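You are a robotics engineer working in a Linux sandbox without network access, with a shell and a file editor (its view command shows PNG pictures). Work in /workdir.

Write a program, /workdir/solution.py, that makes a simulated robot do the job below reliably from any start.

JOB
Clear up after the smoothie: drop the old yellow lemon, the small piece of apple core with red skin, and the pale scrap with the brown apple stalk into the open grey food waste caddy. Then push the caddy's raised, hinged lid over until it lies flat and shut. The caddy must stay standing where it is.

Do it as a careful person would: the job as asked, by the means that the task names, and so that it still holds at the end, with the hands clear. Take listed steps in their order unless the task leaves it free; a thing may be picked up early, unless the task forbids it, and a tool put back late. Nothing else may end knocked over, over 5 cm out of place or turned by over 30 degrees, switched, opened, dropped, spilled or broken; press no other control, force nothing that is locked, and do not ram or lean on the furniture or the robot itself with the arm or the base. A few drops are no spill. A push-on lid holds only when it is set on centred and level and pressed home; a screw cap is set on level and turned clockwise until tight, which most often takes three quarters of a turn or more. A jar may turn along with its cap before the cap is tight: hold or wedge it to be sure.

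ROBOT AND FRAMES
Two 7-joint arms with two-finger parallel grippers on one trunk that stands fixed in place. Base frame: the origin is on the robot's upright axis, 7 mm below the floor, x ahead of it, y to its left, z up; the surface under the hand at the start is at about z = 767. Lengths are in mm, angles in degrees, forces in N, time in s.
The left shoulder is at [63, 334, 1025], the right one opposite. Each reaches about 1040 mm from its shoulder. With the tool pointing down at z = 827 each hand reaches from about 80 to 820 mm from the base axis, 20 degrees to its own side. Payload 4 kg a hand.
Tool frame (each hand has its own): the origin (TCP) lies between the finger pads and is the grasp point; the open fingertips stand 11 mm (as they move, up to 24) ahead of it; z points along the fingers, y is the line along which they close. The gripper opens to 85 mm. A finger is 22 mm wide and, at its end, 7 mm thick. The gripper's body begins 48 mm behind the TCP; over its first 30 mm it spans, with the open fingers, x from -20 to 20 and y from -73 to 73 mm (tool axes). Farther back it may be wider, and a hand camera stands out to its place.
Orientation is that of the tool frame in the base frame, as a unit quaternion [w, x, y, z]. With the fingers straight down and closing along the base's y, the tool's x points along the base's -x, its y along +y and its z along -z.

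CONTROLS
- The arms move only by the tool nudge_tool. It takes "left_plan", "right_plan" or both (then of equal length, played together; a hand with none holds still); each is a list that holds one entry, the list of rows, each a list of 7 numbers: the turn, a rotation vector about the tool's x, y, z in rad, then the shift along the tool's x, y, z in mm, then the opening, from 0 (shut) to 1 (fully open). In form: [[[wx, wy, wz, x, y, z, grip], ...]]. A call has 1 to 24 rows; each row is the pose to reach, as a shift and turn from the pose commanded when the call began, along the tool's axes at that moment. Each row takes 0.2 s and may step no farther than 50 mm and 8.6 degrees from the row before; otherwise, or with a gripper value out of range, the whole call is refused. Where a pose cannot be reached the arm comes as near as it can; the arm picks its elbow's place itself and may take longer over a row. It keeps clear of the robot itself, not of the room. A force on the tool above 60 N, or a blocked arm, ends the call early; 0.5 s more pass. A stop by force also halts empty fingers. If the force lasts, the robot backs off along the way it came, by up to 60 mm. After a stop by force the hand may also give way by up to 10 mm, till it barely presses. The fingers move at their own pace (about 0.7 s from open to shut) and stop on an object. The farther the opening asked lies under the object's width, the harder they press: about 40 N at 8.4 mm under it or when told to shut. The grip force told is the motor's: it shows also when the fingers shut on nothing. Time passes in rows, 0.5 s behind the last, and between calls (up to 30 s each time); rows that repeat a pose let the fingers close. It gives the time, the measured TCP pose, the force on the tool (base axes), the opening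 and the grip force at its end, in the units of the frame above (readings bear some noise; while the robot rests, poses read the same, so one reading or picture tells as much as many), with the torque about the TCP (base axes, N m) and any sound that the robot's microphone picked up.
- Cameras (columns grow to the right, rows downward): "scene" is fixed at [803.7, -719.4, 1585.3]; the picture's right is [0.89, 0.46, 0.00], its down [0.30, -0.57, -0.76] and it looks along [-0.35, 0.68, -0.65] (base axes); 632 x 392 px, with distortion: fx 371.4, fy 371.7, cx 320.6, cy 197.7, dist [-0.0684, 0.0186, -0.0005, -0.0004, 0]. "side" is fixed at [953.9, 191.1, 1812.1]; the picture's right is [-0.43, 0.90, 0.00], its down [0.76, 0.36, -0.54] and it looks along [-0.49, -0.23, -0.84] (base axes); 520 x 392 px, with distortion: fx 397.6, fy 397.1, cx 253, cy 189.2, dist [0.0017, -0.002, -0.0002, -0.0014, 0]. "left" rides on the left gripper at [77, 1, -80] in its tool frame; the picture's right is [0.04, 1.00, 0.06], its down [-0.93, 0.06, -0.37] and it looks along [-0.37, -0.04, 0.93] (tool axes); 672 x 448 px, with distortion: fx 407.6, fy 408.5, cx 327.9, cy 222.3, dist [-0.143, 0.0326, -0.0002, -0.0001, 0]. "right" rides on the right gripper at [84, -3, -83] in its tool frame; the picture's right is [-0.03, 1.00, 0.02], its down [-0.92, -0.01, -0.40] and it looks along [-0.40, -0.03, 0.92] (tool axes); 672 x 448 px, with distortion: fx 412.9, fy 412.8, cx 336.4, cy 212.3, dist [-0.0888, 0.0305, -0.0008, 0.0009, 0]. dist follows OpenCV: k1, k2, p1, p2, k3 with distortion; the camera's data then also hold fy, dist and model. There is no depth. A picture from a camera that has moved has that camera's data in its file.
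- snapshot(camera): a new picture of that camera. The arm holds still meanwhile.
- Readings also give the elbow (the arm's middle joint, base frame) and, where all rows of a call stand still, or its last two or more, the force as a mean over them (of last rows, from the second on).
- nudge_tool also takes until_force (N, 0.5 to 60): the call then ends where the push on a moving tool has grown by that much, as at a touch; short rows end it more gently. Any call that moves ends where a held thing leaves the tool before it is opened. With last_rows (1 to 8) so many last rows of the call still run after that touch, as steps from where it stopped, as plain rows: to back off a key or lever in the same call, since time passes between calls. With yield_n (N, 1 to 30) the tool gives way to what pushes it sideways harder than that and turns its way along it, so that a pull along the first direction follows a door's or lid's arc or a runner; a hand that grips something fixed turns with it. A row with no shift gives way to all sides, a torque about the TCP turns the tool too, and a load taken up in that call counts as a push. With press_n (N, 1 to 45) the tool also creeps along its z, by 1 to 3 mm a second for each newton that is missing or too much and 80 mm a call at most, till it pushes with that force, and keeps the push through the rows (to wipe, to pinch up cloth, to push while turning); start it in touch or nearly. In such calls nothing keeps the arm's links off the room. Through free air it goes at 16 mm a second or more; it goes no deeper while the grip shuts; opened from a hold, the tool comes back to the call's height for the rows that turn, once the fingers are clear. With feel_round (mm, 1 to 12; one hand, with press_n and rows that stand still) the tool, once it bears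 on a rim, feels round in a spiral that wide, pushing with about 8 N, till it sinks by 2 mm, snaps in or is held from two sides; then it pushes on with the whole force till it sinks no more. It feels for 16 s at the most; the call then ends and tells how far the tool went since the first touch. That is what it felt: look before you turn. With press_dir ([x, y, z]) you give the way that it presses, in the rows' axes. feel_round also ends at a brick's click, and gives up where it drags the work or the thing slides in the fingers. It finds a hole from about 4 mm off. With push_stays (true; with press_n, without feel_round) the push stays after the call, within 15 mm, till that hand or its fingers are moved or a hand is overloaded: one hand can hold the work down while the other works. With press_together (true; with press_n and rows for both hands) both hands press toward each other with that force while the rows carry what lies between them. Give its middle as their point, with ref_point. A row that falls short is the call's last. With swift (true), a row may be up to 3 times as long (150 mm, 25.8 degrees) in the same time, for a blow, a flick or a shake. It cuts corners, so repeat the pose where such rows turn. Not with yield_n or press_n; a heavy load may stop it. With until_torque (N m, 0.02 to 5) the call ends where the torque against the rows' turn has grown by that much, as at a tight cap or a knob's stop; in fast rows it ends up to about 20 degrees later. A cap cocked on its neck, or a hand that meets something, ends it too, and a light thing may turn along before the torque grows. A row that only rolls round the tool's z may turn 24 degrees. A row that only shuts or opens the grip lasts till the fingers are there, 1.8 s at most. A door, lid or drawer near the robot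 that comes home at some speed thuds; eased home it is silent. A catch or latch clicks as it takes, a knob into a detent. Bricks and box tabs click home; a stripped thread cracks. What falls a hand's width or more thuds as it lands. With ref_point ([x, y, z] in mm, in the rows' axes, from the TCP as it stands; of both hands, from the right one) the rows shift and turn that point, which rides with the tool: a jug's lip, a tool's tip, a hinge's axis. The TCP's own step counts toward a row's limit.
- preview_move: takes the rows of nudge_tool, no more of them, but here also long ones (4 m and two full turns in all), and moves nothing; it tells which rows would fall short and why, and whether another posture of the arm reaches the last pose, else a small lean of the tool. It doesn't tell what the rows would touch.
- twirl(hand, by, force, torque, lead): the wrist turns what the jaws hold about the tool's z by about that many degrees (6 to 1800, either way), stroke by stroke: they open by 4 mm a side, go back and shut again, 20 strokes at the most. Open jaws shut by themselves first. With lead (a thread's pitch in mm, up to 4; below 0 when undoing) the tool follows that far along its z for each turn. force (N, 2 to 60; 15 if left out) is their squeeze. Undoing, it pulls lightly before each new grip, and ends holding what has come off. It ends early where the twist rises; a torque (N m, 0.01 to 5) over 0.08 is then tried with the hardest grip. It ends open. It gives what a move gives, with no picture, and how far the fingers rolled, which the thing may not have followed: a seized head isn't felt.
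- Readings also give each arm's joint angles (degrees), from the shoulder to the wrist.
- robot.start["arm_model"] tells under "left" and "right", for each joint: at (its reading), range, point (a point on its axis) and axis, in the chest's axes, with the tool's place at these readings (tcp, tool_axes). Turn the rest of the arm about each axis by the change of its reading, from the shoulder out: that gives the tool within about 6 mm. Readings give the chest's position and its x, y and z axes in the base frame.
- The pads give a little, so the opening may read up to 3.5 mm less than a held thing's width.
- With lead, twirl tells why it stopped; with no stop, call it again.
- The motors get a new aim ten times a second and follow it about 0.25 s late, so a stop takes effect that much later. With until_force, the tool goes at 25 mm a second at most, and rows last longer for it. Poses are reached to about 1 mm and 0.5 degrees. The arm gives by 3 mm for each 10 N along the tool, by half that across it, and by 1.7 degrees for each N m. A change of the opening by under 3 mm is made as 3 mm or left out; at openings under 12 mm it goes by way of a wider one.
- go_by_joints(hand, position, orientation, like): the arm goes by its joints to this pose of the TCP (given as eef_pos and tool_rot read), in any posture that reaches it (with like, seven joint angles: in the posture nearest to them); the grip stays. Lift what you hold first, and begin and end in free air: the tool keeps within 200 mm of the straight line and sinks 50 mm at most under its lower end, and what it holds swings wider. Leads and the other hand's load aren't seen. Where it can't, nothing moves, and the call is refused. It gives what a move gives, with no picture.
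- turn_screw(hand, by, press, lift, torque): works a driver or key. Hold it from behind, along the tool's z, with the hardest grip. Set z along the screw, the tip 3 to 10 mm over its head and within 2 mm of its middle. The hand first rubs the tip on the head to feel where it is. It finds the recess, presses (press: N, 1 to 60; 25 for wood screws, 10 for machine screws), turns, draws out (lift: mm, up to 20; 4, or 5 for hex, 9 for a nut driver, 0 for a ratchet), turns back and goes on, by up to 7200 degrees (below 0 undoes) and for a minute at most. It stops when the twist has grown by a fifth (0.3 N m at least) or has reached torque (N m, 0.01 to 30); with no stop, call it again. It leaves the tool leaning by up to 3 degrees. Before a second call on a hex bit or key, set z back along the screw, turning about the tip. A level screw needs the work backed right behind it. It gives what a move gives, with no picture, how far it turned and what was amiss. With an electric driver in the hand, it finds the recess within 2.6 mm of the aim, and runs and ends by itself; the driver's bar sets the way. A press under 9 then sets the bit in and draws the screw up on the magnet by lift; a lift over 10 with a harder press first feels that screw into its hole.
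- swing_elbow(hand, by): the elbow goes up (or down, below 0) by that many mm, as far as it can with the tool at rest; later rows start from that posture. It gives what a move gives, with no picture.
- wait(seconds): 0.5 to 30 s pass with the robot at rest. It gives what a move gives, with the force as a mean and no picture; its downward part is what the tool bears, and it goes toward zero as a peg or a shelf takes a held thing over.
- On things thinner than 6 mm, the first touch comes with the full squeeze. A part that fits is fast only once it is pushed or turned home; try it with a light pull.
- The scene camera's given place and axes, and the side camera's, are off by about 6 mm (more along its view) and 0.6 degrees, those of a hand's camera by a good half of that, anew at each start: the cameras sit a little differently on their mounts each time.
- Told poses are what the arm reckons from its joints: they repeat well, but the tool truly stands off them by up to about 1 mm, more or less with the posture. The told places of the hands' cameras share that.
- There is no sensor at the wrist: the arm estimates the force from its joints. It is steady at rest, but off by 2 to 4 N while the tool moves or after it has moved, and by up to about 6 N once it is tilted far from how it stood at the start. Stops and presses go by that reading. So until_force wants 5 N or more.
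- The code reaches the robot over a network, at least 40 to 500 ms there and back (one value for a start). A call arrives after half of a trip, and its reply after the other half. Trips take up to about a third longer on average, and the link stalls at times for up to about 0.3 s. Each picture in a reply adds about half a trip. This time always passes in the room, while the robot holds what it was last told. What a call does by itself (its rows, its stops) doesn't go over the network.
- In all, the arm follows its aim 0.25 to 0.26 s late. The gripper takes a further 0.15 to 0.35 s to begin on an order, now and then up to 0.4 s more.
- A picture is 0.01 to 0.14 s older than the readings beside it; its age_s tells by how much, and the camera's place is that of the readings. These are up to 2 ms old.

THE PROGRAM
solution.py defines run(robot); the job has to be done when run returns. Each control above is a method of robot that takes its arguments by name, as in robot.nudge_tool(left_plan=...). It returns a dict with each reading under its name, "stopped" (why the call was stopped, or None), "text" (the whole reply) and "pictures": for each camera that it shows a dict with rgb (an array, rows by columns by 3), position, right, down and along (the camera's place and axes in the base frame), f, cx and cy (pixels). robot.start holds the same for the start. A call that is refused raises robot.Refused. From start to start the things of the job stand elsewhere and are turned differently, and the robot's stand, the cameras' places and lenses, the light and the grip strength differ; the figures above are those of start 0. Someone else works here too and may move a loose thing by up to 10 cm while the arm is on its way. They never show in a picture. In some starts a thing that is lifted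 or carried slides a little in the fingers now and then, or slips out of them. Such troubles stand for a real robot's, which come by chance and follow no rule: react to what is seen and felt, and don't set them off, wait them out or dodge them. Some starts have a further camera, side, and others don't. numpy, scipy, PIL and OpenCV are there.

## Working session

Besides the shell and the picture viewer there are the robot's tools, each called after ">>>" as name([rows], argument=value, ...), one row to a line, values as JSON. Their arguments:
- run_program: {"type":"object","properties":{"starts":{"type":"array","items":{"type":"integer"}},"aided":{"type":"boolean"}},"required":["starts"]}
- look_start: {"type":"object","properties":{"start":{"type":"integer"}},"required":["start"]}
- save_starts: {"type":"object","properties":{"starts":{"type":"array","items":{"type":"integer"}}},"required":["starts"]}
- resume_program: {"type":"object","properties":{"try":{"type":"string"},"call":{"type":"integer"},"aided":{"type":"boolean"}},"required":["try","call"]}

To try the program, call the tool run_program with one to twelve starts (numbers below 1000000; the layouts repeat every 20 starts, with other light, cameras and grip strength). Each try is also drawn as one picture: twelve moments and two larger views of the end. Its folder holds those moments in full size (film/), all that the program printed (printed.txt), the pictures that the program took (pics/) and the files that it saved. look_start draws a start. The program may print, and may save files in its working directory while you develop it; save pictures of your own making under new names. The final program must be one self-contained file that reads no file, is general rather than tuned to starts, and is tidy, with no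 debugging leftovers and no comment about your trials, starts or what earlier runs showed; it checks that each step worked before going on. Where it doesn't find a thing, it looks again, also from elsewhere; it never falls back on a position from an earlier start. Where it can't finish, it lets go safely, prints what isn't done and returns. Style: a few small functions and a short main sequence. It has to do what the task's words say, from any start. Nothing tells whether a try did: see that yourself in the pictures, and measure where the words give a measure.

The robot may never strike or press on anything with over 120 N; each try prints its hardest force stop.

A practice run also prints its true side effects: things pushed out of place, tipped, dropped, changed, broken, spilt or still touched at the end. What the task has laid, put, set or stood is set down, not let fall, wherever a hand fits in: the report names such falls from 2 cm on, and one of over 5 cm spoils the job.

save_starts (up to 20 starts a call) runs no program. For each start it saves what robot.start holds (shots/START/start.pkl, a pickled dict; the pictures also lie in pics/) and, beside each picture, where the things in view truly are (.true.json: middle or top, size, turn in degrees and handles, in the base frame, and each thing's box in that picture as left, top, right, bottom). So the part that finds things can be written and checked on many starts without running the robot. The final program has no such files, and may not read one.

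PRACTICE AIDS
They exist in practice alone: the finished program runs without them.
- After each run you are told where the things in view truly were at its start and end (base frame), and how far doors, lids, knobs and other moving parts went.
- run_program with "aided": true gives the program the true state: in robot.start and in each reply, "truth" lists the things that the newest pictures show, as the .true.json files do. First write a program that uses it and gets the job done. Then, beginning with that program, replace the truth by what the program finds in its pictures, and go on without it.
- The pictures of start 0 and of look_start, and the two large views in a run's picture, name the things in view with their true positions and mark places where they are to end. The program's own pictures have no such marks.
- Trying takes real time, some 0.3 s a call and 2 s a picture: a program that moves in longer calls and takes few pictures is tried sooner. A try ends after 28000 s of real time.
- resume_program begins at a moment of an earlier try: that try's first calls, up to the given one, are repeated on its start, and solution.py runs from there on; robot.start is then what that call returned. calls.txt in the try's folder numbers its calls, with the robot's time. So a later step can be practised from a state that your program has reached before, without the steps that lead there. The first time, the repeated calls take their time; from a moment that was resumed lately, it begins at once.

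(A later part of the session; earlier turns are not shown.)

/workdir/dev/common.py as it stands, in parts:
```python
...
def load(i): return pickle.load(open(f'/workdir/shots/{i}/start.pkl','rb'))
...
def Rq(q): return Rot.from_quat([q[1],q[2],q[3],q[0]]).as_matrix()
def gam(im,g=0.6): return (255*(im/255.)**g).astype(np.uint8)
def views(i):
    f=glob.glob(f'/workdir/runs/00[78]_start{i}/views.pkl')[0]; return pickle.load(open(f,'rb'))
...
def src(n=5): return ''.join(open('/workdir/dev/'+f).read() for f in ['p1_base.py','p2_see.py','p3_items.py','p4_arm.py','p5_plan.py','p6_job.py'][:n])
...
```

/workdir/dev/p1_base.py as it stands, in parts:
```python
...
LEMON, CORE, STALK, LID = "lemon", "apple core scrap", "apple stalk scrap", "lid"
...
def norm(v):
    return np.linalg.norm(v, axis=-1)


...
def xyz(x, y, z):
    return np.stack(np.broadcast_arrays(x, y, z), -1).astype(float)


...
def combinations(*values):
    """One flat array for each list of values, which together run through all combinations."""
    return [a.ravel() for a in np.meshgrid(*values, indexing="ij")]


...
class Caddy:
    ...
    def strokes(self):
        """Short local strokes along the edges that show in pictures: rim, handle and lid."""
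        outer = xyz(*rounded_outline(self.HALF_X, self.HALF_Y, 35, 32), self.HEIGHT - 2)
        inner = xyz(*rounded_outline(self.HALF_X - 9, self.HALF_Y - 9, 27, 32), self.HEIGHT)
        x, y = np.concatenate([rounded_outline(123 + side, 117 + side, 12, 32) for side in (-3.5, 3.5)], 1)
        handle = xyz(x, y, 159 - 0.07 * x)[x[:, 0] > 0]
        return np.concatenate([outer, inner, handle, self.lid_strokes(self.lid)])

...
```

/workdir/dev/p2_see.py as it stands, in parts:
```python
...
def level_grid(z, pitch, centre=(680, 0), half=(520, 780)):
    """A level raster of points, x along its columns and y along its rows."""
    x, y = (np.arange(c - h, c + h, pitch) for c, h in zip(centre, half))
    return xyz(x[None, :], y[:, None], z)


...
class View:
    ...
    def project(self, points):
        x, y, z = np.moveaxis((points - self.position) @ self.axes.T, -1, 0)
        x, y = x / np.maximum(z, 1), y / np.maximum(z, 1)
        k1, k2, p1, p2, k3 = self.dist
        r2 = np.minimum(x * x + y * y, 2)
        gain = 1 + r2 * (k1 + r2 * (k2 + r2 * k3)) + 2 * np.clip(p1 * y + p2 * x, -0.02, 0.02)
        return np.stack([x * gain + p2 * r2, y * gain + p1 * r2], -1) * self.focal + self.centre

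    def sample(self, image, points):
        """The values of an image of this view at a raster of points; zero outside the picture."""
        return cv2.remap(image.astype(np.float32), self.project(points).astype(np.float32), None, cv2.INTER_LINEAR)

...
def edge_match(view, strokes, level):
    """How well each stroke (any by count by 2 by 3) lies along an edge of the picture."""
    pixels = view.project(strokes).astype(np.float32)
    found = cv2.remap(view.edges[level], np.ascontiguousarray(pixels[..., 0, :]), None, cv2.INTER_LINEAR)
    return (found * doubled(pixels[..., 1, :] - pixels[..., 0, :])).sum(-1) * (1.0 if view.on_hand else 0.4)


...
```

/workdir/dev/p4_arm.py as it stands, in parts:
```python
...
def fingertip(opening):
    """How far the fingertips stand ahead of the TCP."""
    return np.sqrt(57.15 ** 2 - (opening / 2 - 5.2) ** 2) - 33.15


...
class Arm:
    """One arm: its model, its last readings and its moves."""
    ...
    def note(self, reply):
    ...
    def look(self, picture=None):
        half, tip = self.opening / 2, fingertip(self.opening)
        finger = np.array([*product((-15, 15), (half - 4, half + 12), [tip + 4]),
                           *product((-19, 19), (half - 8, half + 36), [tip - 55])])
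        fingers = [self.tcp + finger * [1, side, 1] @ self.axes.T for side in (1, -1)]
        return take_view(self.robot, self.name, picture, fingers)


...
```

```bash
cd /workdir/runs && cut -c1-230 009_start60/log.txt | head -190; cat 009_start61/log.txt; python3 -c "
import pickle;G=pickle.load(open('/workdir/dev/gt.pkl','rb'));print(G[0][0],G[0][1]['lemon'])"
```

```text
1 l survey [365.1, 91.2, 1260.8]  f [0, 0, 0] o 85.1 0.1 
2 r survey [323.5, -192.7, 1260.8]  f [0, 0, 0] o 85.1 0.1 
7 l survey>go_to_lookout>move_to [443.2, 244.5, 1303.2] dq11 f [0, 1, 0] o 85.1 0.0 
10 l survey>go_to_lookout>move_to [439.4, 419.7, 1369.8] dq2 f [0, -1, -1] o 85.1 0.1 
15 r survey>go_to_lookout>move_to [403.8, -277.0, 1294.0] dq6 f [-2, 0, 0] o 85.1 0.0 
19 r survey>go_to_lookout>move_to [440.0, -419.8, 1370.3] dq4 f [-2, 1, 0] o 85.1 0.1 
   pic 0 left survey>tour>look {'lemon': [461.0, 208.0, 794.0], 'core scrap': [795.0, 35.0, 780.0], 'talk scrap': [684.0, 104.0, 778.0]}
23 l survey>tour>go_to_lookout>move_to [510.0, 289.7, 1328.3] dq4 f [-1, 2, 0] o 85.1 0.0 
26 l survey>tour>go_to_lookout>move_to [519.7, 69.0, 1339.9] dq6 f [1, 1, 0] o 85.1 0.2 
   pic 1 left survey>tour>look {'lemon': [461.0, 208.0, 794.0], 'core scrap': [795.0, 35.0, 780.0], 'talk scrap': [684.0, 104.0, 778.0]}
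30 l survey>tour>go_to_lookout>move_to [536.6, 287.1, 1284.9] dq1 f [1, 0, 1] o 85.1 0.0 
32 l survey>tour>go_to_lookout>move_to [474.2, 447.4, 1310.2] dq1 f [0, 1, 0] o 85.1 0.0 
36 l survey>tour>go_to_lookout>move_to [339.7, 570.1, 1380.2] dq73 f [2, 2, 0] o 85.1 0.0 
   pic 2 left survey>tour>look {'lemon': [461.0, 208.0, 794.0], 'core scrap': [795.0, 35.0, 780.0], 'talk scrap': [684.0, 104.0, 778.0]}
38 r survey>tour>go_to_lookout>move_to [440.2, -419.9, 1370.1] dq4 f [-1, 0, -1] o 85.1 0.1 
   pic 3 right survey>tour>look {'lemon': [461.0, 208.0, 794.0], 'core scrap': [795.0, 35.0, 780.0], 'talk scrap': [684.0, 104.0, 778.0]}
43 r survey>tour>go_to_lookout>move_to [509.1, -292.3, 1322.4] dq2 f [-1, 0, 1] o 85.1 0.0 
45 r survey>tour>go_to_lookout>move_to [519.5, -69.4, 1339.9] dq4 f [-2, 1, 0] o 85.1 0.2 
   pic 4 right survey>tour>look {'lemon': [461.0, 208.0, 794.0], 'core scrap': [795.0, 35.0, 780.0], 'talk scrap': [684.0, 104.0, 778.0]}
49 r survey>tour>go_to_lookout>move_to [534.5, -289.8, 1276.8] dq5 f [-1, 0, 0] o 85.1 0.1 
52 r survey>tour>go_to_lookout>move_to [473.5, -446.7, 1301.9] dq2 f [-1, 1, 0] o 85.1 0.0 
56 r survey>tour>go_to_lookout>move_to [339.8, -569.9, 1380.0] dq59 f [-1, 0, 1] o 85.1 0.1 
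   pic 5 right survey>tour>look {'lemon': [461.0, 208.0, 794.0], 'core scrap': [795.0, 35.0, 780.0], 'talk scrap': [684.0, 104.0, 778.0]}
   # find_table 770.0
   # find_table 765.5
   pic 6 scene survey {'lemon': [461.0, 208.0, 794.0], 'core scrap': [795.0, 35.0, 780.0], 'talk scrap': [684.0, 104.0, 778.0]}
   # fit_caddy (406, ([478.3, -246.1, 767.8], 347, 0.997))
   # survey (np.float64(767.75), [560.0, 326.0, 767.75], ([478.3, -246.1, 767.8], 347, 0.997), {'talk scrap': ([671.0, 103.0, 775.0], 221), 'core scrap': ([796.0, 30.0, 775.0], 633), 'lemon': ([459.0, 202.0, 768.0], 3112)})
   # plan_grasp ('left', ('0.32', 'tilt', 0, [459.0, 202.0, 799.0], [-18, 23, 0, 102, 0, 55, 78]))
   # plan_grasp ('right', ('0.50', 'tilt', 9, [459.0, 202.0, 799.0], [50, 48, 0, 57, 5, 68, -35]))
   # plan_drop ('left', ('1.70', 'tilt', 16, [469.0, -244.0, 934.0], [-58, 50, 0, 33, 9, 84, 157]))
   # plan_drop ('right', ('1.51', 'tilt', 8, [469.0, -244.0, 934.0], [15, 11, 0, 96, -5, 66, -128]))
   # plan_grasp ('right', ('0.50', 'tilt', 9, [459.0, 202.0, 799.0], [50, 48, 0, 57, 5, 68, -35]))
75 r pick_up>line_up>approach>move_to [401.1, -318.3, 1271.9] dq2 f [-1, 1, 2] o 85.1 0.1 
78 r pick_up>line_up>approach>move_to [440.6, -195.2, 1188.3] dq1 f [-2, 1, 0] o 85.1 0.0 
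80 r pick_up>line_up>approach>move_to [405.2, -39.7, 1104.9] dq1 f [0, 0, 1] o 85.1 0.0 
83 r pick_up>line_up>approach>move_to [458.2, 193.2, 923.6] dq1 f [-2, 0, 0] o 85.1 0.0 
84 r pick_up>line_up>approach>go [458.8, 192.1, 922.8]  f [-3, 0, 0] o 85.1 0.0 
   pic 7 right pick_up>line_up>offset>see_again>look {'lemon': [461.0, 208.0, 794.0], 'core scrap': [795.0, 35.0, 780.0], 'talk scrap': [684.0, 104.0, 778.0]}
   # see_again (4.6, ([455.0, 204.0, 768.0], 3367))
   # plan_grasp ('right', ('0.17', 'tilt', 12, [455.0, 204.0, 799.0], [50, 45, 0, 64, 6, 61, -30]))
87 r pick_up>line_up>approach>move_to [451.8, 190.8, 923.2] dq1 f [-1, 0, 1] o 85.1 0.0 
88 r pick_up>line_up>approach>go [453.0, 191.4, 923.1]  f [-1, 0, 0] o 85.1 0.2 
89 r pick_up>line_up>go [453.4, 196.4, 867.6]  f [-1, -1, 1] o 85.1 0.0 
   pic 8 right pick_up>line_up>offset>see_again>look {'lemon': [461.0, 208.0, 794.0], 'core scrap': [795.0, 35.0, 780.0], 'talk scrap': [684.0, 104.0, 778.0]}
   # see_again (0.3, ([455.0, 204.0, 768.0], 3395))
93 r pick_up [454.7, 204.0, 799.1]  f [-2, 0, 0] o 85.1 0.0 
95 r pick_up>set_grip [455.1, 203.9, 800.2]  f [0, 0, 2] o 55.2 1.2 
97 r pick_up>set_grip [454.8, 203.8, 800.2]  f [-2, -1, 4] o 53.2 2.1 
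98 r pick_up>set_grip [454.7, 203.7, 800.3]  f [-2, 0, 3] o 52.4 31.2 
100 r pick_up>go [454.9, 203.8, 812.1]  f [-2, 0, -1] o 52.4 31.8 
101 r pick_up>go [452.1, 190.9, 923.3]  f [-1, 0, -1] o 52.4 31.1 
   # plan_drop ('right', ('1.47', 'tilt', 8, [469.0, -244.0, 934.0], [15, 11, 0, 96, -5, 66, -128]))
108 r drop>approach>move_to [405.3, 24.2, 984.6] dq2 f [-2, 1, -1] o 52.4 31.6 
110 r drop>approach>move_to [405.3, -109.0, 1063.1] dq3 f [0, -1, -1] o 52.4 31.3 
113 r drop>approach>move_to [468.8, -244.3, 1038.8] dq4 f [-2, 1, -1] o 52.4 31.3 
114 r drop>approach>go [468.1, -243.3, 1039.6]  f [-1, 0, -1] o 52.4 31.3 
   pic 9 left drop>caddy_has_moved>look {'lemon': [466.0, -241.0, 1032.0], 'core scrap': [795.0, 35.0, 780.0], 'talk scrap': [684.0, 104.0, 778.0]}
   pic 10 right drop>caddy_has_moved>look {'lemon': [466.0, -241.0, 1032.0], 'core scrap': [795.0, 35.0, 780.0], 'talk scrap': [684.0, 104.0, 778.0]}
   pic 11 scene drop>caddy_has_moved {'lemon': [466.0, -241.0, 1032.0], 'core scrap': [795.0, 35.0, 780.0], 'talk scrap': [684.0, 104.0, 778.0]}
   # fit_caddy (87, ([475.9, -254.8, 767.8], 348, 0.997))
121 r drop [468.7, -244.1, 933.6]  f [-2, 0, -1] o 52.4 31.4 
123 r drop>release>set_grip [468.7, -244.1, 933.8]  f [-2, 0, 0] o 73.9 0.0  heard: thud
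124 r drop>go [468.2, -243.7, 1039.8]  f [-1, 0, 0] o 73.9 0.1 
127 r withdraw>go_to_lookout>move_to [421.4, -254.9, 1091.2] dq1 f [-2, -1, 0] o 73.9 0.0 
130 r withdraw>go_to_lookout>move_to [386.3, -422.2, 1240.0] dq13 f [-1, -1, 0] o 73.9 0.1 
132 r withdraw>go_to_lookout>move_to [398.1, -481.7, 1308.5] dq4 f [-1, 0, 1] o 73.9 0.2 
136 r withdraw>go_to_lookout>move_to [339.9, -570.1, 1380.1] dq60 f [-1, 0, 1] o 73.9 0.1 
138 r withdraw>set_grip [340.0, -570.0, 1380.0]  f [-2, 1, 1] o 85.1 0.1 
141 l withdraw>go_to_lookout>move_to [351.8, 577.8, 1358.7] dq54 f [0, 2, 1] o 85.1 0.1 
143 l withdraw>go_to_lookout>move_to [340.2, 569.9, 1380.6] dq74 f [0, 0, 1] o 85.1 0.1 
   # plan_grasp ('left', ('0.88', 'tilt', 18, [792.0, 32.0, 801.0], [-22, 59, 0, 35, -1, 68, 2]))
   # plan_grasp ('right', ('1.13', 'tilt', 21, [790.0, 26.0, 801.0], [31, 62, -30, 32, 34, 69, -22]))
   # plan_drop ('left', ('1.39', 'tilt', 16, [469.0, -244.0, 934.0], [-58, 50, 0, 33, 9, 84, 134]))
   # plan_drop ('right', ('1.26', 'tilt', 8, [469.0, -244.0, 934.0], [15, 11, 0, 96, -5, 66, -128]))
   # plan_grasp ('left', ('0.88', 'tilt', 18, [792.0, 32.0, 801.0], [-22, 59, 0, 35, -1, 68, 2]))
151 l pick_up>line_up>approach>move_to [578.7, 539.6, 1247.4] dq2 f [2, 3, 0] o 85.1 0.0 
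154 l pick_up>line_up>approach>move_to [749.7, 332.2, 1071.7] dq1 f [1, 2, 0] o 85.1 0.1 
157 l pick_up>line_up>approach>move_to [773.5, 40.5, 923.9] dq2 f [0, 0, 0] o 85.1 0.0 
158 l pick_up>line_up>approach>go [774.2, 39.7, 924.6]  f [-1, 1, 0] o 85.1 0.1 
   pic 12 left pick_up>line_up>offset>see_again>look {'lemon': [500.0, -190.0, 797.0], 'core scrap': [795.0, 35.0, 780.0], 'talk scrap': [684.0, 104.0, 778.0]}
   # see_again (3.0, ([796.0, 33.0, 775.0], 544))
   # plan_grasp ('left', ('0.98', 'tilt', 27, [790.0, 30.0, 801.0], [-36, 63, 0, 33, 25, 74, -70]))
162 l pick_up>line_up>approach>move_to [765.7, 25.5, 935.8] dq0 f [-1, 0, 0] o 85.1 0.0 
164 l pick_up>line_up>approach>move_to [756.4, 17.8, 938.0] dq1 f [1, 1, 1] o 85.1 0.0 
166 l pick_up>line_up>approach>move_to [741.4, 0.8, 912.8] dq2 f [0, 0, 1] o 85.1 0.0 
167 l pick_up>line_up>approach>go [740.5, 1.9, 911.8]  f [1, 0, 1] o 85.1 0.0 
168 l pick_up>line_up>go [773.8, 20.5, 837.0]  f [1, 0, 0] o 68.4 0.1 
   pic 13 left pick_up>line_up>offset>see_again>look {'lemon': [500.0, -190.0, 797.0], 'core scrap': [795.0, 35.0, 780.0], 'talk scrap': [684.0, 104.0, 778.0]}
   # see_again (3.2, ([793.0, 32.0, 775.0], 567))
171 l pick_up [787.2, 28.6, 814.9]  f [0, 1, 3] o 56.3 0.0 
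174 l pick_up [787.0, 28.3, 796.3]  f [0, 0, 3] o 56.3 0.2 stopped in row 15 (left hand): the force on the tool changed by as much as was asked; the commanded pose now lies on the row's line, as far along as the tool got stopped i
175 l pick_up [786.8, 28.4, 801.7]  f [1, 0, 0] o 56.3 0.0 
177 l pick_up>set_grip [787.4, 27.7, 804.6]  f [1, 2, 5] o 17.2 76.7 
178 l pick_up>go [786.8, 28.8, 813.3]  f [1, 3, -1] o 17.2 76.5 
180 l pick_up>go [741.2, 1.0, 911.9]  f [1, 1, 0] o 17.2 77.0 
   # plan_drop ('left', ('1.51', 'tilt', 16, [469.0, -244.0, 934.0], [-58, 50, 0, 33, 9, 84, 134]))
185 l drop>approach>move_to [741.2, 0.9, 912.9] dq73 f [1, 1, 1] o 0.0 55.0 stopped (left hand): the held thing left the tool; the commanded pose is now the measured one heard: thud stopped (left hand): the held thing left the too
187 l withdraw>set_grip [741.2, 0.9, 912.9]  f [1, 1, 1] o 49.9 0.0 
192 l withdraw>go_to_lookout>move_to [713.3, 329.5, 1039.8] dq2 f [0, 2, 0] o 49.9 0.1 
195 l withdraw>go_to_lookout>move_to [554.8, 528.2, 1213.7] dq2 f [0, 1, -1] o 49.9 0.0 
199 l withdraw>go_to_lookout>move_to [339.9, 570.4, 1380.0] dq72 f [0, 1, 0] o 49.9 0.1 
201 l withdraw>set_grip [339.9, 570.4, 1379.9]  f [0, 1, 0] o 84.7 0.0 
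204 r withdraw>go_to_lookout>move_to [347.9, -578.0, 1366.2] dq31 f [-2, 0, 2] o 85.1 0.0 
205 r withdraw>go_to_lookout>move_to [340.6, -569.5, 1380.7] dq62 f [-2, 2, 1] o 85.1 0.0 
209 l search>tour>go_to_lookout>move_to [465.5, 464.3, 1330.0] dq2 f [0, 0, 2] o 84.7 0.1 
211 l search>tour>go_to_lookout>move_to [439.6, 420.0, 1369.7] dq0 f [1, 1, 0] o 84.7 0.0 
   pic 14 left search>tour>look {'lemon': [500.0, -190.0, 797.0], 'core scrap': [908.0, -298.0, 770.0], 'talk scrap': [684.0, 104.0, 778.0]}
216 l search>tour>go_to_lookout>move_to [509.8, 291.5, 1328.1] dq4 f [0, 1, 0] o 84.7 0.1 
219 l search>tour>go_to_lookout>move_to [519.8, 69.5, 1340.4] dq6 f [0, 1, 0] o 84.7 0.1 
   pic 15 left search>tour>look {'lemon': [500.0, -190.0, 797.0], 'core scrap': [908.0, -298.0, 770.0], 'talk scrap': [684.0, 104.0, 778.0]}
223 l search>tour>go_to_lookout>move_to [535.9, 287.4, 1285.3] dq3 f [0, 1, 0] o 84.7 0.0 
226 l search>tour>go_to_lookout>move_to [473.4, 448.0, 1310.5] dq3 f [0, 1, 1] o 84.7 0.0 
230 l search>tour>go_to_lookout>move_to [339.6, 570.5, 1379.4] dq73 f [0, 0, 0] o 84.7 0.0 
   pic 16 left search>tour>look {'lemon': [500.0, -190.0, 797.0], 'core scrap': [908.0, -298.0, 770.0], 'talk scrap': [684.0, 104.0, 778.0]}
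234 r search>tour>go_to_lookout>move_to [461.5, -470.1, 1334.9] dq2 f [-2, 0, 1] o 85.1 0.1 
237 r search>tour>go_to_lookout>move_to [440.4, -419.8, 1370.6] dq2 f [-1, 0, -1] o 85.1 0.1 
   pic 17 right search>tour>look {'lemon': [500.0, -190.0, 797.0], 'core scrap': [908.0, -298.0, 770.0], 'talk scrap': [684.0, 104.0, 778.0]}
242 r search>tour>go_to_lookout>move_to [507.8, -292.6, 1322.2] dq1 f [-2, 0, 0] o 85.1 0.1 
244 r search>tour>go_to_lookout>move_to [519.9, -69.5, 1339.7] dq3 f [-1, -1, -1] o 85.1 0.2 
   pic 18 right search>tour>look {'lemon': [500.0, -190.0, 797.0], 'core scrap': [908.0, -298.0, 770.0], 'talk scrap': [684.0, 104.0, 778.0]}
249 r search>tour>go_to_lookout>move_to [534.7, -289.6, 1276.6] dq3 f [-1, 1, 0] o 85.1 0.1 
252 r search>tour>go_to_lookout>move_to [473.4, -446.3, 1301.3] dq1 f [-2, 1, 1] o 85.1 0.0 
256 r search>tour>go_to_lookout>move_to [339.2, -570.0, 1380.0] dq59 f [-3, 0, 0] o 85.1 0.2 
   pic 19 right search>tour>look {'lemon': [500.0, -190.0, 797.0], 'core scrap': [908.0, -298.0, 770.0], 'talk scrap': [684.0, 104.0, 778.0]}
264 r search>approach>move_to [547.1, -527.6, 1281.2] dq1 f [-2, 1, 2] o 85.1 0.0 
266 r search>approach>move_to [708.2, -324.4, 1140.0] dq1 f [-2, 0, 1] o 85.1 0.2 
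269 r search>approach>move_to [728.8, -33.6, 991.5] dq4 f [-2, 0, 2] o 85.1 0.0 
270 r search>approach>go [728.8, -33.7, 991.4]  f [-2, 0, 2] o 85.1 0.0 
   pic 20 right search>see_again>look {'lemon': [500.0, -190.0, 797.0], 'core scrap': [908.0, -298.0, 770.0], 'talk scrap': [684.0, 104.0, 778.0]}
   # see_again (None, ([741.0, 1.0, 768.0], 567))
274 r search>go_to_lookout>move_to [631.3, -436.6, 1207.2] dq1 f [-2, 1, 1] o 85.1 0.1 
278 r search>go_to_lookout>move_to [339.2, -569.5, 1380.5] dq59 f [-2, 0, 0] o 85.1 0.1 
283 l search>approach>move_to [602.8, 557.3, 1267.5] dq2 f [-1, 2, 2] o 84.7 0.0 
285 l search>approach>move_to [810.4, 360.9, 1107.2] dq1 f [1, 2, 1] o 84.7 0.1 
288 l search>approach>move_to [871.2, 47.1, 971.7] dq1 f [0, 1, 2] o 84.7 0.1 
289 l search>approach>go [871.1, 47.3, 973.1]  f [0, 0, 2] o 84.7 0.1 
   pic 21 left search>see_again>look {'lemon': [500.0, -190.0, 797.0], 'core scrap': [908.0, -298.0, 770.0], 'talk scrap': [684.0, 104.0, 778.0]}
   # see_again (None, ([961.0, 1.0, 768.0], 567))
294 l search>go_to_lookout>move_to [702.1, 486.9, 1183.8] dq1 f [-1, 1, 1] o 84.7 0.1 
298 l search>go_to_lookout>move_to [339.3, 569.8, 1379.9] dq73 f [0, 1, 2] o 84.7 0.0 
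302 l search>approach>move_to [551.9, 565.1, 1267.0] dq1 f [-1, 1, 1] o 84.7 0.0 
305 l search>approach>move_to [726.4, 426.6, 1121.2] dq1 f [0, 2, 2] o 84.7 0.1 
307 l search>approach>move_to [809.8, 209.6, 990.7] dq2 f [0, 2, 2] o 84.7 0.1 
308 l search>approach>go [809.7, 209.5, 992.2]  f [0, 1, 1] o 84.7 0.0 
   pic 22 left search>see_again>look {'lemon': [500.0, -190.0, 797.0], 'core scrap': [908.0, -298.0, 770.0], 'talk scrap': [684.0, 104.0, 778.0]}
   # see_again (None, ([851.0, 191.0, 768.0], 567))
313 l search>go_to_lookout>move_to [629.1, 515.0, 1195.7] dq2 f [1, 1, 0] o 84.7 0.1 
317 l search>go_to_lookout>move_to [339.7, 569.9, 1380.0] dq72 f [1, 2, 0] o 84.7 0.1 
321 l search>approach>move_to [485.6, 397.0, 1229.9] dq2 f [0, 3, 0] o 84.7 0.1 
324 l search>approach>move_to [588.8, 214.9, 1080.5] dq1 f [1, 2, 0] o 84.7 0.1 
326 l search>approach>move_to [619.9, 214.2, 993.8] dq1 f [1, 2, -1] o 84.7 0.0 
327 l search>approach>go [619.8, 215.5, 994.4]  f [1, 2, -1] o 84.7 0.0 
   pic 23 left search>see_again>look {'lemon': [500.0, -190.0, 797.0], 'core scrap': [908.0, -298.0, 770.0], 'talk scrap': [684.0, 104.0, 778.0]}
   # see_again (None, ([631.0, 191.0, 768.0], 567))
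330 l search>go_to_lookout>move_to [604.4, 222.3, 1063.2] dq1 f [1, 0, 0] o 84.7 0.2 
332 l search>go_to_lookout>move_to [512.2, 379.4, 1212.1] dq1 f [0, 1, 0] o 84.7 0.1 
336 l search>go_to_lookout>move_to [339.8, 570.3, 1380.4] dq72 f [1, 1, 0] o 84.7 0.0 
341 l search>approach>move_to [528.3, 442.1, 1257.4] dq2 f [0, 2, 1] o 84.7 0.1 
343 l search>approach>move_to [587.9, 228.2, 1118.5] dq1 f [0, 1, -1] o 84.7 0.0 
346 l search>approach>move_to [528.4, 45.7, 991.3] dq2 f [1, 1, 0] o 84.7 0.0 
347 l search>approach>go [527.4, 45.0, 991.4]  f [2, 1, 0] o 84.7 0.0 
   pic 24 left search>see_again>look {'lemon': [500.0, -190.0, 797.0], 'core scrap': [908.0, -298.0, 770.0], 'talk scrap': [684.0, 104.0, 778.0]}
   # see_again (None, ([521.0, 1.0, 768.0], 567))
352 l search>go_to_lookout>move_to [568.5, 374.7, 1206.2] dq0 f [0, 1, 0] o 84.7 0.1 
356 l search>go_to_lookout>move_to [340.0, 570.1, 1380.2] dq72 f [0, 1, 1] o 84.7 0.0 
360 l search>approach>move_to [558.1, 496.5, 1287.1] dq1 f [-2, 3, 2] o 84.7 0.1 
363 l search>approach>move_to [701.4, 240.9, 1142.0] dq3 f [0, 2, 0] o 84.7 0.1 
365 l search>approach>move_to [652.2, -91.1, 971.6] dq2 f [0, 1, 0] o 84.7 0.0 
366 l search>approach>go [653.1, -89.6, 972.7]  f [1, 0, -1] o 84.7 0.1 
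   pic 25 left search>see_again>look {'lemon': [500.0, -190.0, 797.0], 'core scrap': [908.0, -298.0, 770.0], 'talk scrap': [684.0, 104.0, 778.0]}
   # see_again (None, ([631.0, -190.0, 768.0], 567))
371 l search>go_to_lookout>move_to [640.3, 381.1, 1214.8] dq1 f [0, 0, 0] o 84.7 0.0 
376 l search>go_to_lookout>move_to [340.0, 569.7, 1380.4] dq73 f [0, 2, 0] o 84.7 0.0 
380 r search>approach>move_to [537.8, -584.4, 1281.1] dq1 f [0, 0, 2] o 85.1 0.0 
382 r search>approach>move_to [726.5, -453.7, 1137.7] dq1 f [-2, 0, 1] o 85.1 0.0 
385 r search>approach>move_to [823.0, -212.7, 991.5] dq4 f [-1, 0, 0] o 85.1 0.0 
386 r search>approach>go [823.2, -213.1, 991.3]  f [-2, 1, 1] o 85.1 0.0 
   pic 26 right search>see_again>look {'lemon': [500.0, -190.0, 797.0], 'core scrap': [908.0, -298.0, 770.0], 'talk scrap': [684.0, 104.0, 778.0]}
   # see_again (None, ([851.0, -190.0, 768.0], 567))
391 r search>go_to_lookout>move_to [629.3, -519.8, 1202.6] dq4 f [-2, 0, 2] o 85.1 0.1 
394 r search>go_to_lookout>move_to [339.7, -569.7, 1379.9] dq59 f [0, 0, 1] o 85.1 0.0 
   # plan_grasp ('left', ('0.40', 'tilt', 0, [670.0, 103.0, 799.0], [-20, 54, 0, 44, 0, 83, -2]))
   # plan_grasp ('right', ('0.71', 'tilt', 18, [665.0, 105.0, 801.0], [44, 61, 0, 30, -16, 80, -117]))
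   # plan_drop ('left', ('1.39', 'tilt', 16, [469.0, -244.0, 934.0], [-58, 50, 0, 33, 9, 84, 134]))
   # plan_drop ('right', ('1.26', 'tilt', 8, [469.0, -244.0, 934.0], [15, 11, 0, 96, -5, 66, -128]))
   # plan_grasp ('left', ('0.40', 'tilt', 0, [670.0, 103.0, 799.0], [-20, 54, 0, 44, 0, 83, -2]))
403 l pick_up>line_up>approach>move_to [544.3, 520.7, 1237.7] dq2 f [0, 2, 0] o 84.7 0.1 
406 l pick_up>line_up>approach>move_to [667.7, 329.3, 1066.8] dq1 f [0, 2, 0] o 84.7 0.1 
408 l pick_up>line_up>approach>move_to [670.2, 102.8, 924.1] dq0 f [0, 1, -1] o 84.7 0.0 
1 l survey [352.8, 128.7, 1255.6]  f [0, 0, 0] o 85.3 0.0 
2 r survey [342.2, -155.6, 1231.7]  f [1, 0, 1] o 85.3 0.0 
7 l survey>go_to_lookout>move_to [429.9, 260.4, 1300.1] dq8 f [0, -2, 2] o 85.3 0.1 
10 l survey>go_to_lookout>move_to [440.0, 420.2, 1370.0] dq5 f [0, -2, 3] o 85.3 0.0 
13 r survey>go_to_lookout>move_to [360.0, -236.2, 1322.5] dq3 f [0, 1, 1] o 85.3 0.0 
16 r survey>go_to_lookout>move_to [371.3, -290.1, 1331.3] dq1 f [0, 1, 1] o 85.3 0.0 
20 r survey>go_to_lookout>move_to [439.9, -420.5, 1369.8] dq3 f [0, 2, 1] o 85.3 0.0 
22 l survey>tour>go_to_lookout>move_to [440.0, 419.9, 1369.7] dq5 f [-1, -2, 2] o 85.3 0.0 
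   pic 0 left survey>tour>look {'lemon': [399.0, 321.0, 786.0], 'core scrap': [688.0, 257.0, 770.0], 'talk scrap': [732.0, 389.0, 768.0]}
25 l survey>tour>go_to_lookout>move_to [513.6, 282.2, 1340.7] dq2 f [-3, 0, 4] o 85.3 0.1 
28 l survey>tour>go_to_lookout>move_to [519.6, 69.3, 1340.3] dq1 f [-3, -2, 2] o 85.3 0.1 
   pic 1 left survey>tour>look {'lemon': [399.0, 321.0, 786.0], 'core scrap': [688.0, 257.0, 770.0], 'talk scrap': [732.0, 389.0, 768.0]}
32 l survey>tour>go_to_lookout>move_to [538.7, 277.3, 1307.7] dq2 f [-1, -3, 3] o 85.3 0.0 
34 l survey>tour>go_to_lookout>move_to [476.2, 446.9, 1329.0] dq3 f [0, 1, 1] o 85.3 0.0 
34.3 survey>tour>go_to_lookout>move_to REFUSED it found no way there; nothing moved
[ 4.77037813e+02 -2.49293817e+02 -2.11093333e-01  9.97347480e-01
  7.67000000e+02] {'name': 'lemon', 'centre': [461.0, 208.0, 794.0], 'size': [81.0, 56.0, 55.0], 'yaw': -98.0, 'tilt': 0, 'foot_top_z': [767.0, 821.0], 'box': [323, 246, 350, 269]}
```

View /workdir/runs/009_start60/film.png

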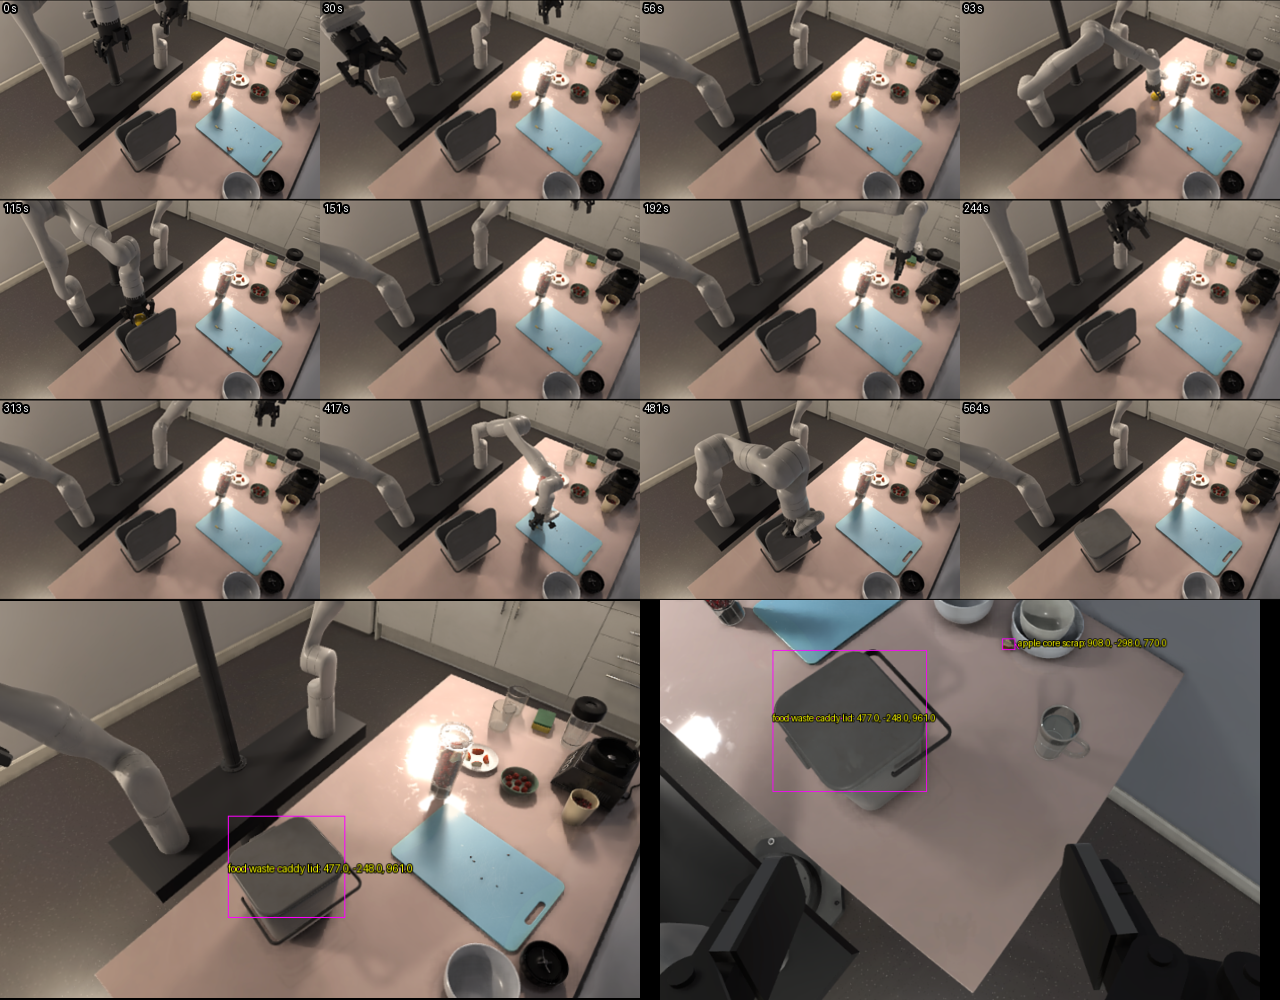

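```bash
cd /workdir/runs && tail -n +191 009_start60/log.txt | grep -v 'move_to' | sed 's/{.*}//' | cut -c1-170; cd ../dev; cat >> common.py <<'E'
def run_views(d,g):
    """views of a try: list of (View, record)"""
    start,P=pickle.load(open(glob.glob(f'/workdir/runs/{d}/views.pkl')[-1],'rb')); out=[]
    rb=types.SimpleNamespace(start=start); arms={n:g['Arm'](rb,n) for n in ('left','right')}
    for r in P:
        if r['cam'] in arms: arms[r['cam']].note(r['read']); out.append((arms[r['cam']].look(r['pic']),r))
        else: out.append((g['take_view'](rb,r['cam'],r['pic']),r))
    return out
def sheet(tiles,cols,out='a.png'):
    tiles=list(tiles)
    while len(tiles)%cols: tiles.append(tiles[0]*0)
    cv2.imwrite(out,np.vstack([np.hstack(tiles[i:i+cols]) for i in range(0,len(tiles),cols)])[:,:,::-1])
E
python3 - <<'E'
from common import *
exec(src(6))
V=run_views('009_start60',globals()); tiles=[]
for k,(v,r) in enumerate(V):
    for n in (CORE,STALK):
        if n in r['truth'] and 'see_again' in r['where']:
            c=np.array(r['truth'][n]['centre'])
            if norm(c-v.position)<400:
                gr=level_grid(c[2],.3,c[:2],(40,40))[:250,:250]; im=gam(np.clip(v.sample(v.rgb,gr),0,255),.8); cv2.putText(im,str(k),(3,14),0,.5,(255,255,0)); tiles.append(im)
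sheet(tiles,7)
print(V[13][1]['truth'][CORE],V[13][1]['read']['left_tool_rot'],Rq(V[13][1]['read']['left_tool_rot']).round(2),V[26][1]['truth'][CORE])
E
```

```text
409 l pick_up>line_up>approach>go [670.0, 103.1, 923.2]  f [0, 1, -1] o 84.7 0.0 
   pic 27 left pick_up>line_up>offset>see_again>look 
   # see_again (3.6, ([674.0, 104.0, 775.0], 228))
   # plan_grasp ('left', ('0.12', 'tilt', 0, [674.0, 104.0, 799.0], [-20, 54, 0, 43, 0, 83, -2]))
410 l pick_up>line_up>approach>go [673.8, 104.8, 923.8]  f [0, 0, 0] o 84.7 0.0 
412 l pick_up>line_up>go [674.3, 104.5, 838.8]  f [0, 1, 0] o 62.0 0.0 
   pic 28 left pick_up>line_up>offset>see_again>look 
   # see_again (0.6, ([673.0, 105.0, 775.0], 238))
414 l pick_up [673.0, 104.8, 811.8]  f [0, 1, 0] o 49.9 0.0 
418 l pick_up [673.3, 104.7, 794.8]  f [-1, 1, 2] o 49.9 0.6 stopped in row 13 (left hand): the force on the tool changed by as much as was asked; the commanded pose now 
418 l pick_up [673.6, 104.5, 799.1]  f [0, 2, 0] o 49.9 0.1 
420 l pick_up>set_grip [673.6, 104.5, 798.9]  f [0, 2, 0] o 8.8 77.4 
422 l pick_up>go [673.3, 104.6, 811.4]  f [0, 1, 0] o 8.8 76.6 
423 l pick_up>go [673.5, 103.6, 923.4]  f [1, 1, 0] o 8.8 76.5 
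   # plan_drop ('left', ('1.33', 'tilt', 16, [469.0, -244.0, 934.0], [-58, 50, 0, 33, 9, 84, 134]))
438 l drop>approach>go [469.4, -243.2, 1038.9]  f [-1, 0, 0] o 8.8 76.4 
   pic 29 left drop>caddy_has_moved>look 
   pic 30 right drop>caddy_has_moved>look 
   pic 31 scene drop>caddy_has_moved 
   # fit_caddy (152, ([477.4, -247.8, 767.8], 346, 0.997))
444 l drop [467.9, -242.9, 934.7]  f [0, 1, 0] o 8.8 76.8 
446 l drop>release>set_grip [467.7, -242.8, 934.2]  f [0, 2, 0] o 50.4 0.1  heard: thud
448 l drop>go [468.8, -244.9, 1038.5]  f [0, 1, 0] o 50.4 0.1 
463 l withdraw>set_grip [339.7, 570.3, 1379.9]  f [2, 2, 2] o 85.1 0.1 
   pic 32 left see_lid>look 
   pic 33 right see_lid>look 
   pic 34 scene see_lid 
   # plan_push ('left', ('2.02', 'tilt', 56, [509.0, -182.0, 1109.0], [-26, 51, 0, 36, -52, 70, -5]))
   # plan_push ('right', ('0.27', 'tilt', 7, [498.0, -253.0, 1120.0], [1, 39, 0, 33, 7, 108, 16]))
470 r push_lid>set_grip [339.9, -570.4, 1379.4]  f [-2, 1, 1] o 0.0 61.5 
   # plan_push ('right', ('0.27', 'tilt', 7, [498.0, -253.0, 1120.0], [1, 39, 0, 33, 7, 108, 16]))
480 r push_lid>approach>go [624.3, -282.2, 1143.2]  f [-2, 0, 2] o 0.0 61.7 
   pic 35 left push_lid>caddy_has_moved>look 
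   pic 36 right push_lid>caddy_has_moved>look 
   pic 37 scene push_lid>caddy_has_moved 
   # fit_caddy (98, ([479.6, -244.4, 767.8], 348, 0.997))
488 r push_lid [497.7, -254.1, 1119.0]  f [-3, 0, 1] o 0.0 61.7 
491 r push_lid>go [625.1, -281.7, 1142.5]  f [-2, 0, 0] o 0.0 61.2 
492 r push_lid>withdraw>set_grip [625.3, -282.0, 1142.6]  f [-2, 0, 0] o 49.5 0.0 
504 r push_lid>withdraw>set_grip [339.9, -569.9, 1380.2]  f [-2, 1, 2] o 85.1 0.0 
   pic 38 left see_lid>look 
   pic 39 right see_lid>look 
   pic 40 scene see_lid 
   # plan_press ('left', ('0.88', 'tilt', 12, [433.0, -239.0, 1026.0], [-57, 48, 0, 28, 2, 92, -7]))
   # plan_press ('right', ('0.67', 'tilt', 4, [438.0, -237.0, 1025.0], [15, 8, 0, 91, -2, 77, 26]))
512 r press_lid>set_grip [339.9, -569.9, 1380.1]  f [-2, 1, 2] o 0.0 56.7 
   # plan_press ('right', ('0.67', 'tilt', 4, [438.0, -237.0, 1025.0], [15, 8, 0, 91, -2, 77, 26]))
522 r press_lid>approach>go [439.0, -236.8, 1080.4]  f [-2, 0, 1] o 0.0 57.3 
524 r press_lid>go [437.4, -237.2, 1024.9]  f [-2, 0, 2] o 0.0 56.8 
529 r press_lid [437.8, -236.1, 991.6]  f [-1, 2, 2] o 0.0 66.7 stopped in row 20 (right hand): the force on the tool changed by as much as was asked; the commanded pose 
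531 r press_lid [437.9, -236.2, 991.5]  f [-3, 2, 7] o 0.0 66.4 
533 r press_lid [437.9, -236.1, 991.4]  f [-3, 1, 11] o 0.0 66.8 
535 r press_lid [438.0, -236.1, 991.4]  f [-4, 0, 15] o 0.0 66.8 
538 r press_lid [438.1, -236.1, 991.2]  f [-6, 0, 22] o 0.0 66.5 
540 r press_lid [438.2, -236.0, 991.2]  f [-7, -1, 30] o 0.0 66.8 
542 r press_lid [438.3, -236.0, 991.2]  f [-9, -2, 40] o 0.0 67.1 
545 r press_lid [438.5, -235.9, 991.6]  f [-2, 1, 7] o 0.0 66.6 
546 r press_lid>go [438.5, -237.5, 1078.1]  f [-3, 1, -1] o 0.0 56.3 
548 r press_lid>withdraw>set_grip [438.4, -237.4, 1077.7]  f [-3, 1, -1] o 49.9 0.0 
559 r press_lid>withdraw>set_grip [339.9, -569.7, 1380.1]  f [-4, 1, 1] o 85.1 0.0 
{'name': 'apple core scrap', 'centre': [795.0, 35.0, 780.0], 'size': [28.0, 35.0, 13.0], 'yaw': -29.0, 'tilt': 0, 'foot_top_z': [774.0, 787.0]} [-0.061, 0.939, 0.252, 0.225] [[ 0.77  0.5   0.39]
 [ 0.45 -0.87  0.23]
 [ 0.45 -0.   -0.89]] {'name': 'apple core scrap', 'centre': [908.0, -298.0, 770.0], 'size': [28.0, 35.0, 13.0], 'yaw': 117.0, 'tilt': 165, 'foot_top_z': [759.0, 781.0]}
```

View /workdir/dev/a.png

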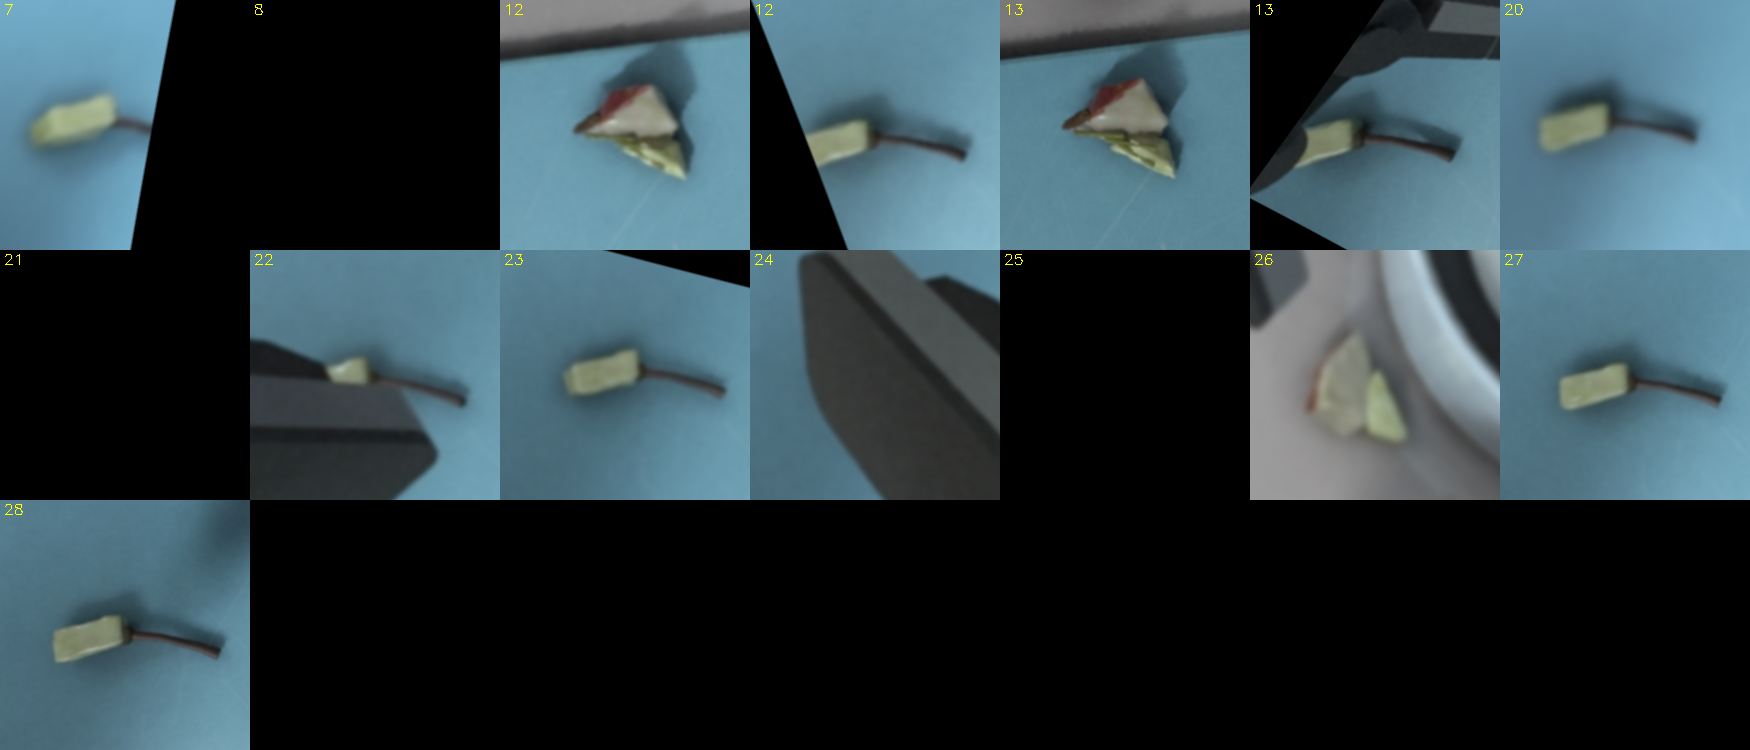

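```bash
cd /workdir/dev && cat > t_cal.py <<'E'
from common import *
exec(src(6))
np.set_printoptions(suppress=True,precision=1,linewidth=200)
def finger_strokes(opening):
    half, tip = opening / 2, fingertip(opening)
    corners = np.array([(-11, half, tip - 30), (-11, half, tip), (11, half, tip), (11, half + 7, tip), (11, half + 7, tip - 30)])
    shares = np.linspace(0.1, 0.9, 8)[:, None, None] + [[0], [0.02]]
    strokes = np.concatenate([a + shares * (b - a) for a, b in zip(corners, corners[1:])])
    return np.concatenate([strokes, strokes * [1, -1, 1]])
tiles=[];E=[]
for i in range(0,40):
    rb=types.SimpleNamespace(start=load(i))
    for n in ('left','right'):
        a=Arm(rb,n); v=a.look(rb.start['pictures'][n]); S=a.tcp+finger_strokes(a.opening)@a.axes.T
        err=np.zeros(3)
        for level,pitch in enumerate((2,.7,.25)):
            tries=err+xyz(*combinations(*[np.arange(-6,7)*pitch]*3))
            sc=edge_match(v,S-tries[:,None,None],level).mean(1); err=tries[sc.argmax()]
        E.append([*(v.axes@err),sc.max()*10])
        if i%10==0:
            im=cv2.resize(gam(np.clip(v.rgb,0,255)),None,fx=2,fy=2)
            for p in v.project(S[:,0]): cv2.circle(im,tuple((p*2+.5).round().astype(int)),1,(255,0,0),-1)
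            for p in v.project(S[:,0]-err): cv2.circle(im,tuple((p*2+.5).round().astype(int)),1,(0,255,0),-1)
            tiles.append(np.hstack([im[480:,60:510],im[480:,-510:-60]]))
sheet(tiles,2); E=np.array(E); print(E.mean(0),E.std(0),E.min(0),E.max(0)); print(np.sort(E[:,3]))
E
python3 t_cal.py
```

```text
[0.1 0.1 0.9 8.2] [2.6 3.3 5.7 1.1] [-10.1  -7.  -17.9   4.6] [ 8.2 15.5 14.5 10.6]
[ 4.6  5.5  6.2  6.5  6.5  6.5  6.6  6.7  6.8  6.9  6.9  6.9  7.   7.   7.1  7.1  7.1  7.2  7.2  7.4  7.5  7.5  7.5  7.5  7.5  7.8  7.8  7.8  7.8  7.9  8.   8.   8.1  8.1  8.1  8.2  8.2  8.3  8.3
  8.4  8.4  8.4  8.4  8.5  8.5  8.5  8.7  8.7  8.7  8.7  8.7  8.8  8.8  8.8  8.8  8.8  8.8  8.8  8.9  9.   9.   9.   9.   9.1  9.2  9.2  9.3  9.3  9.4  9.4  9.5  9.5  9.6  9.6  9.8  9.9 10.3 10.3
 10.3 10.6]
```

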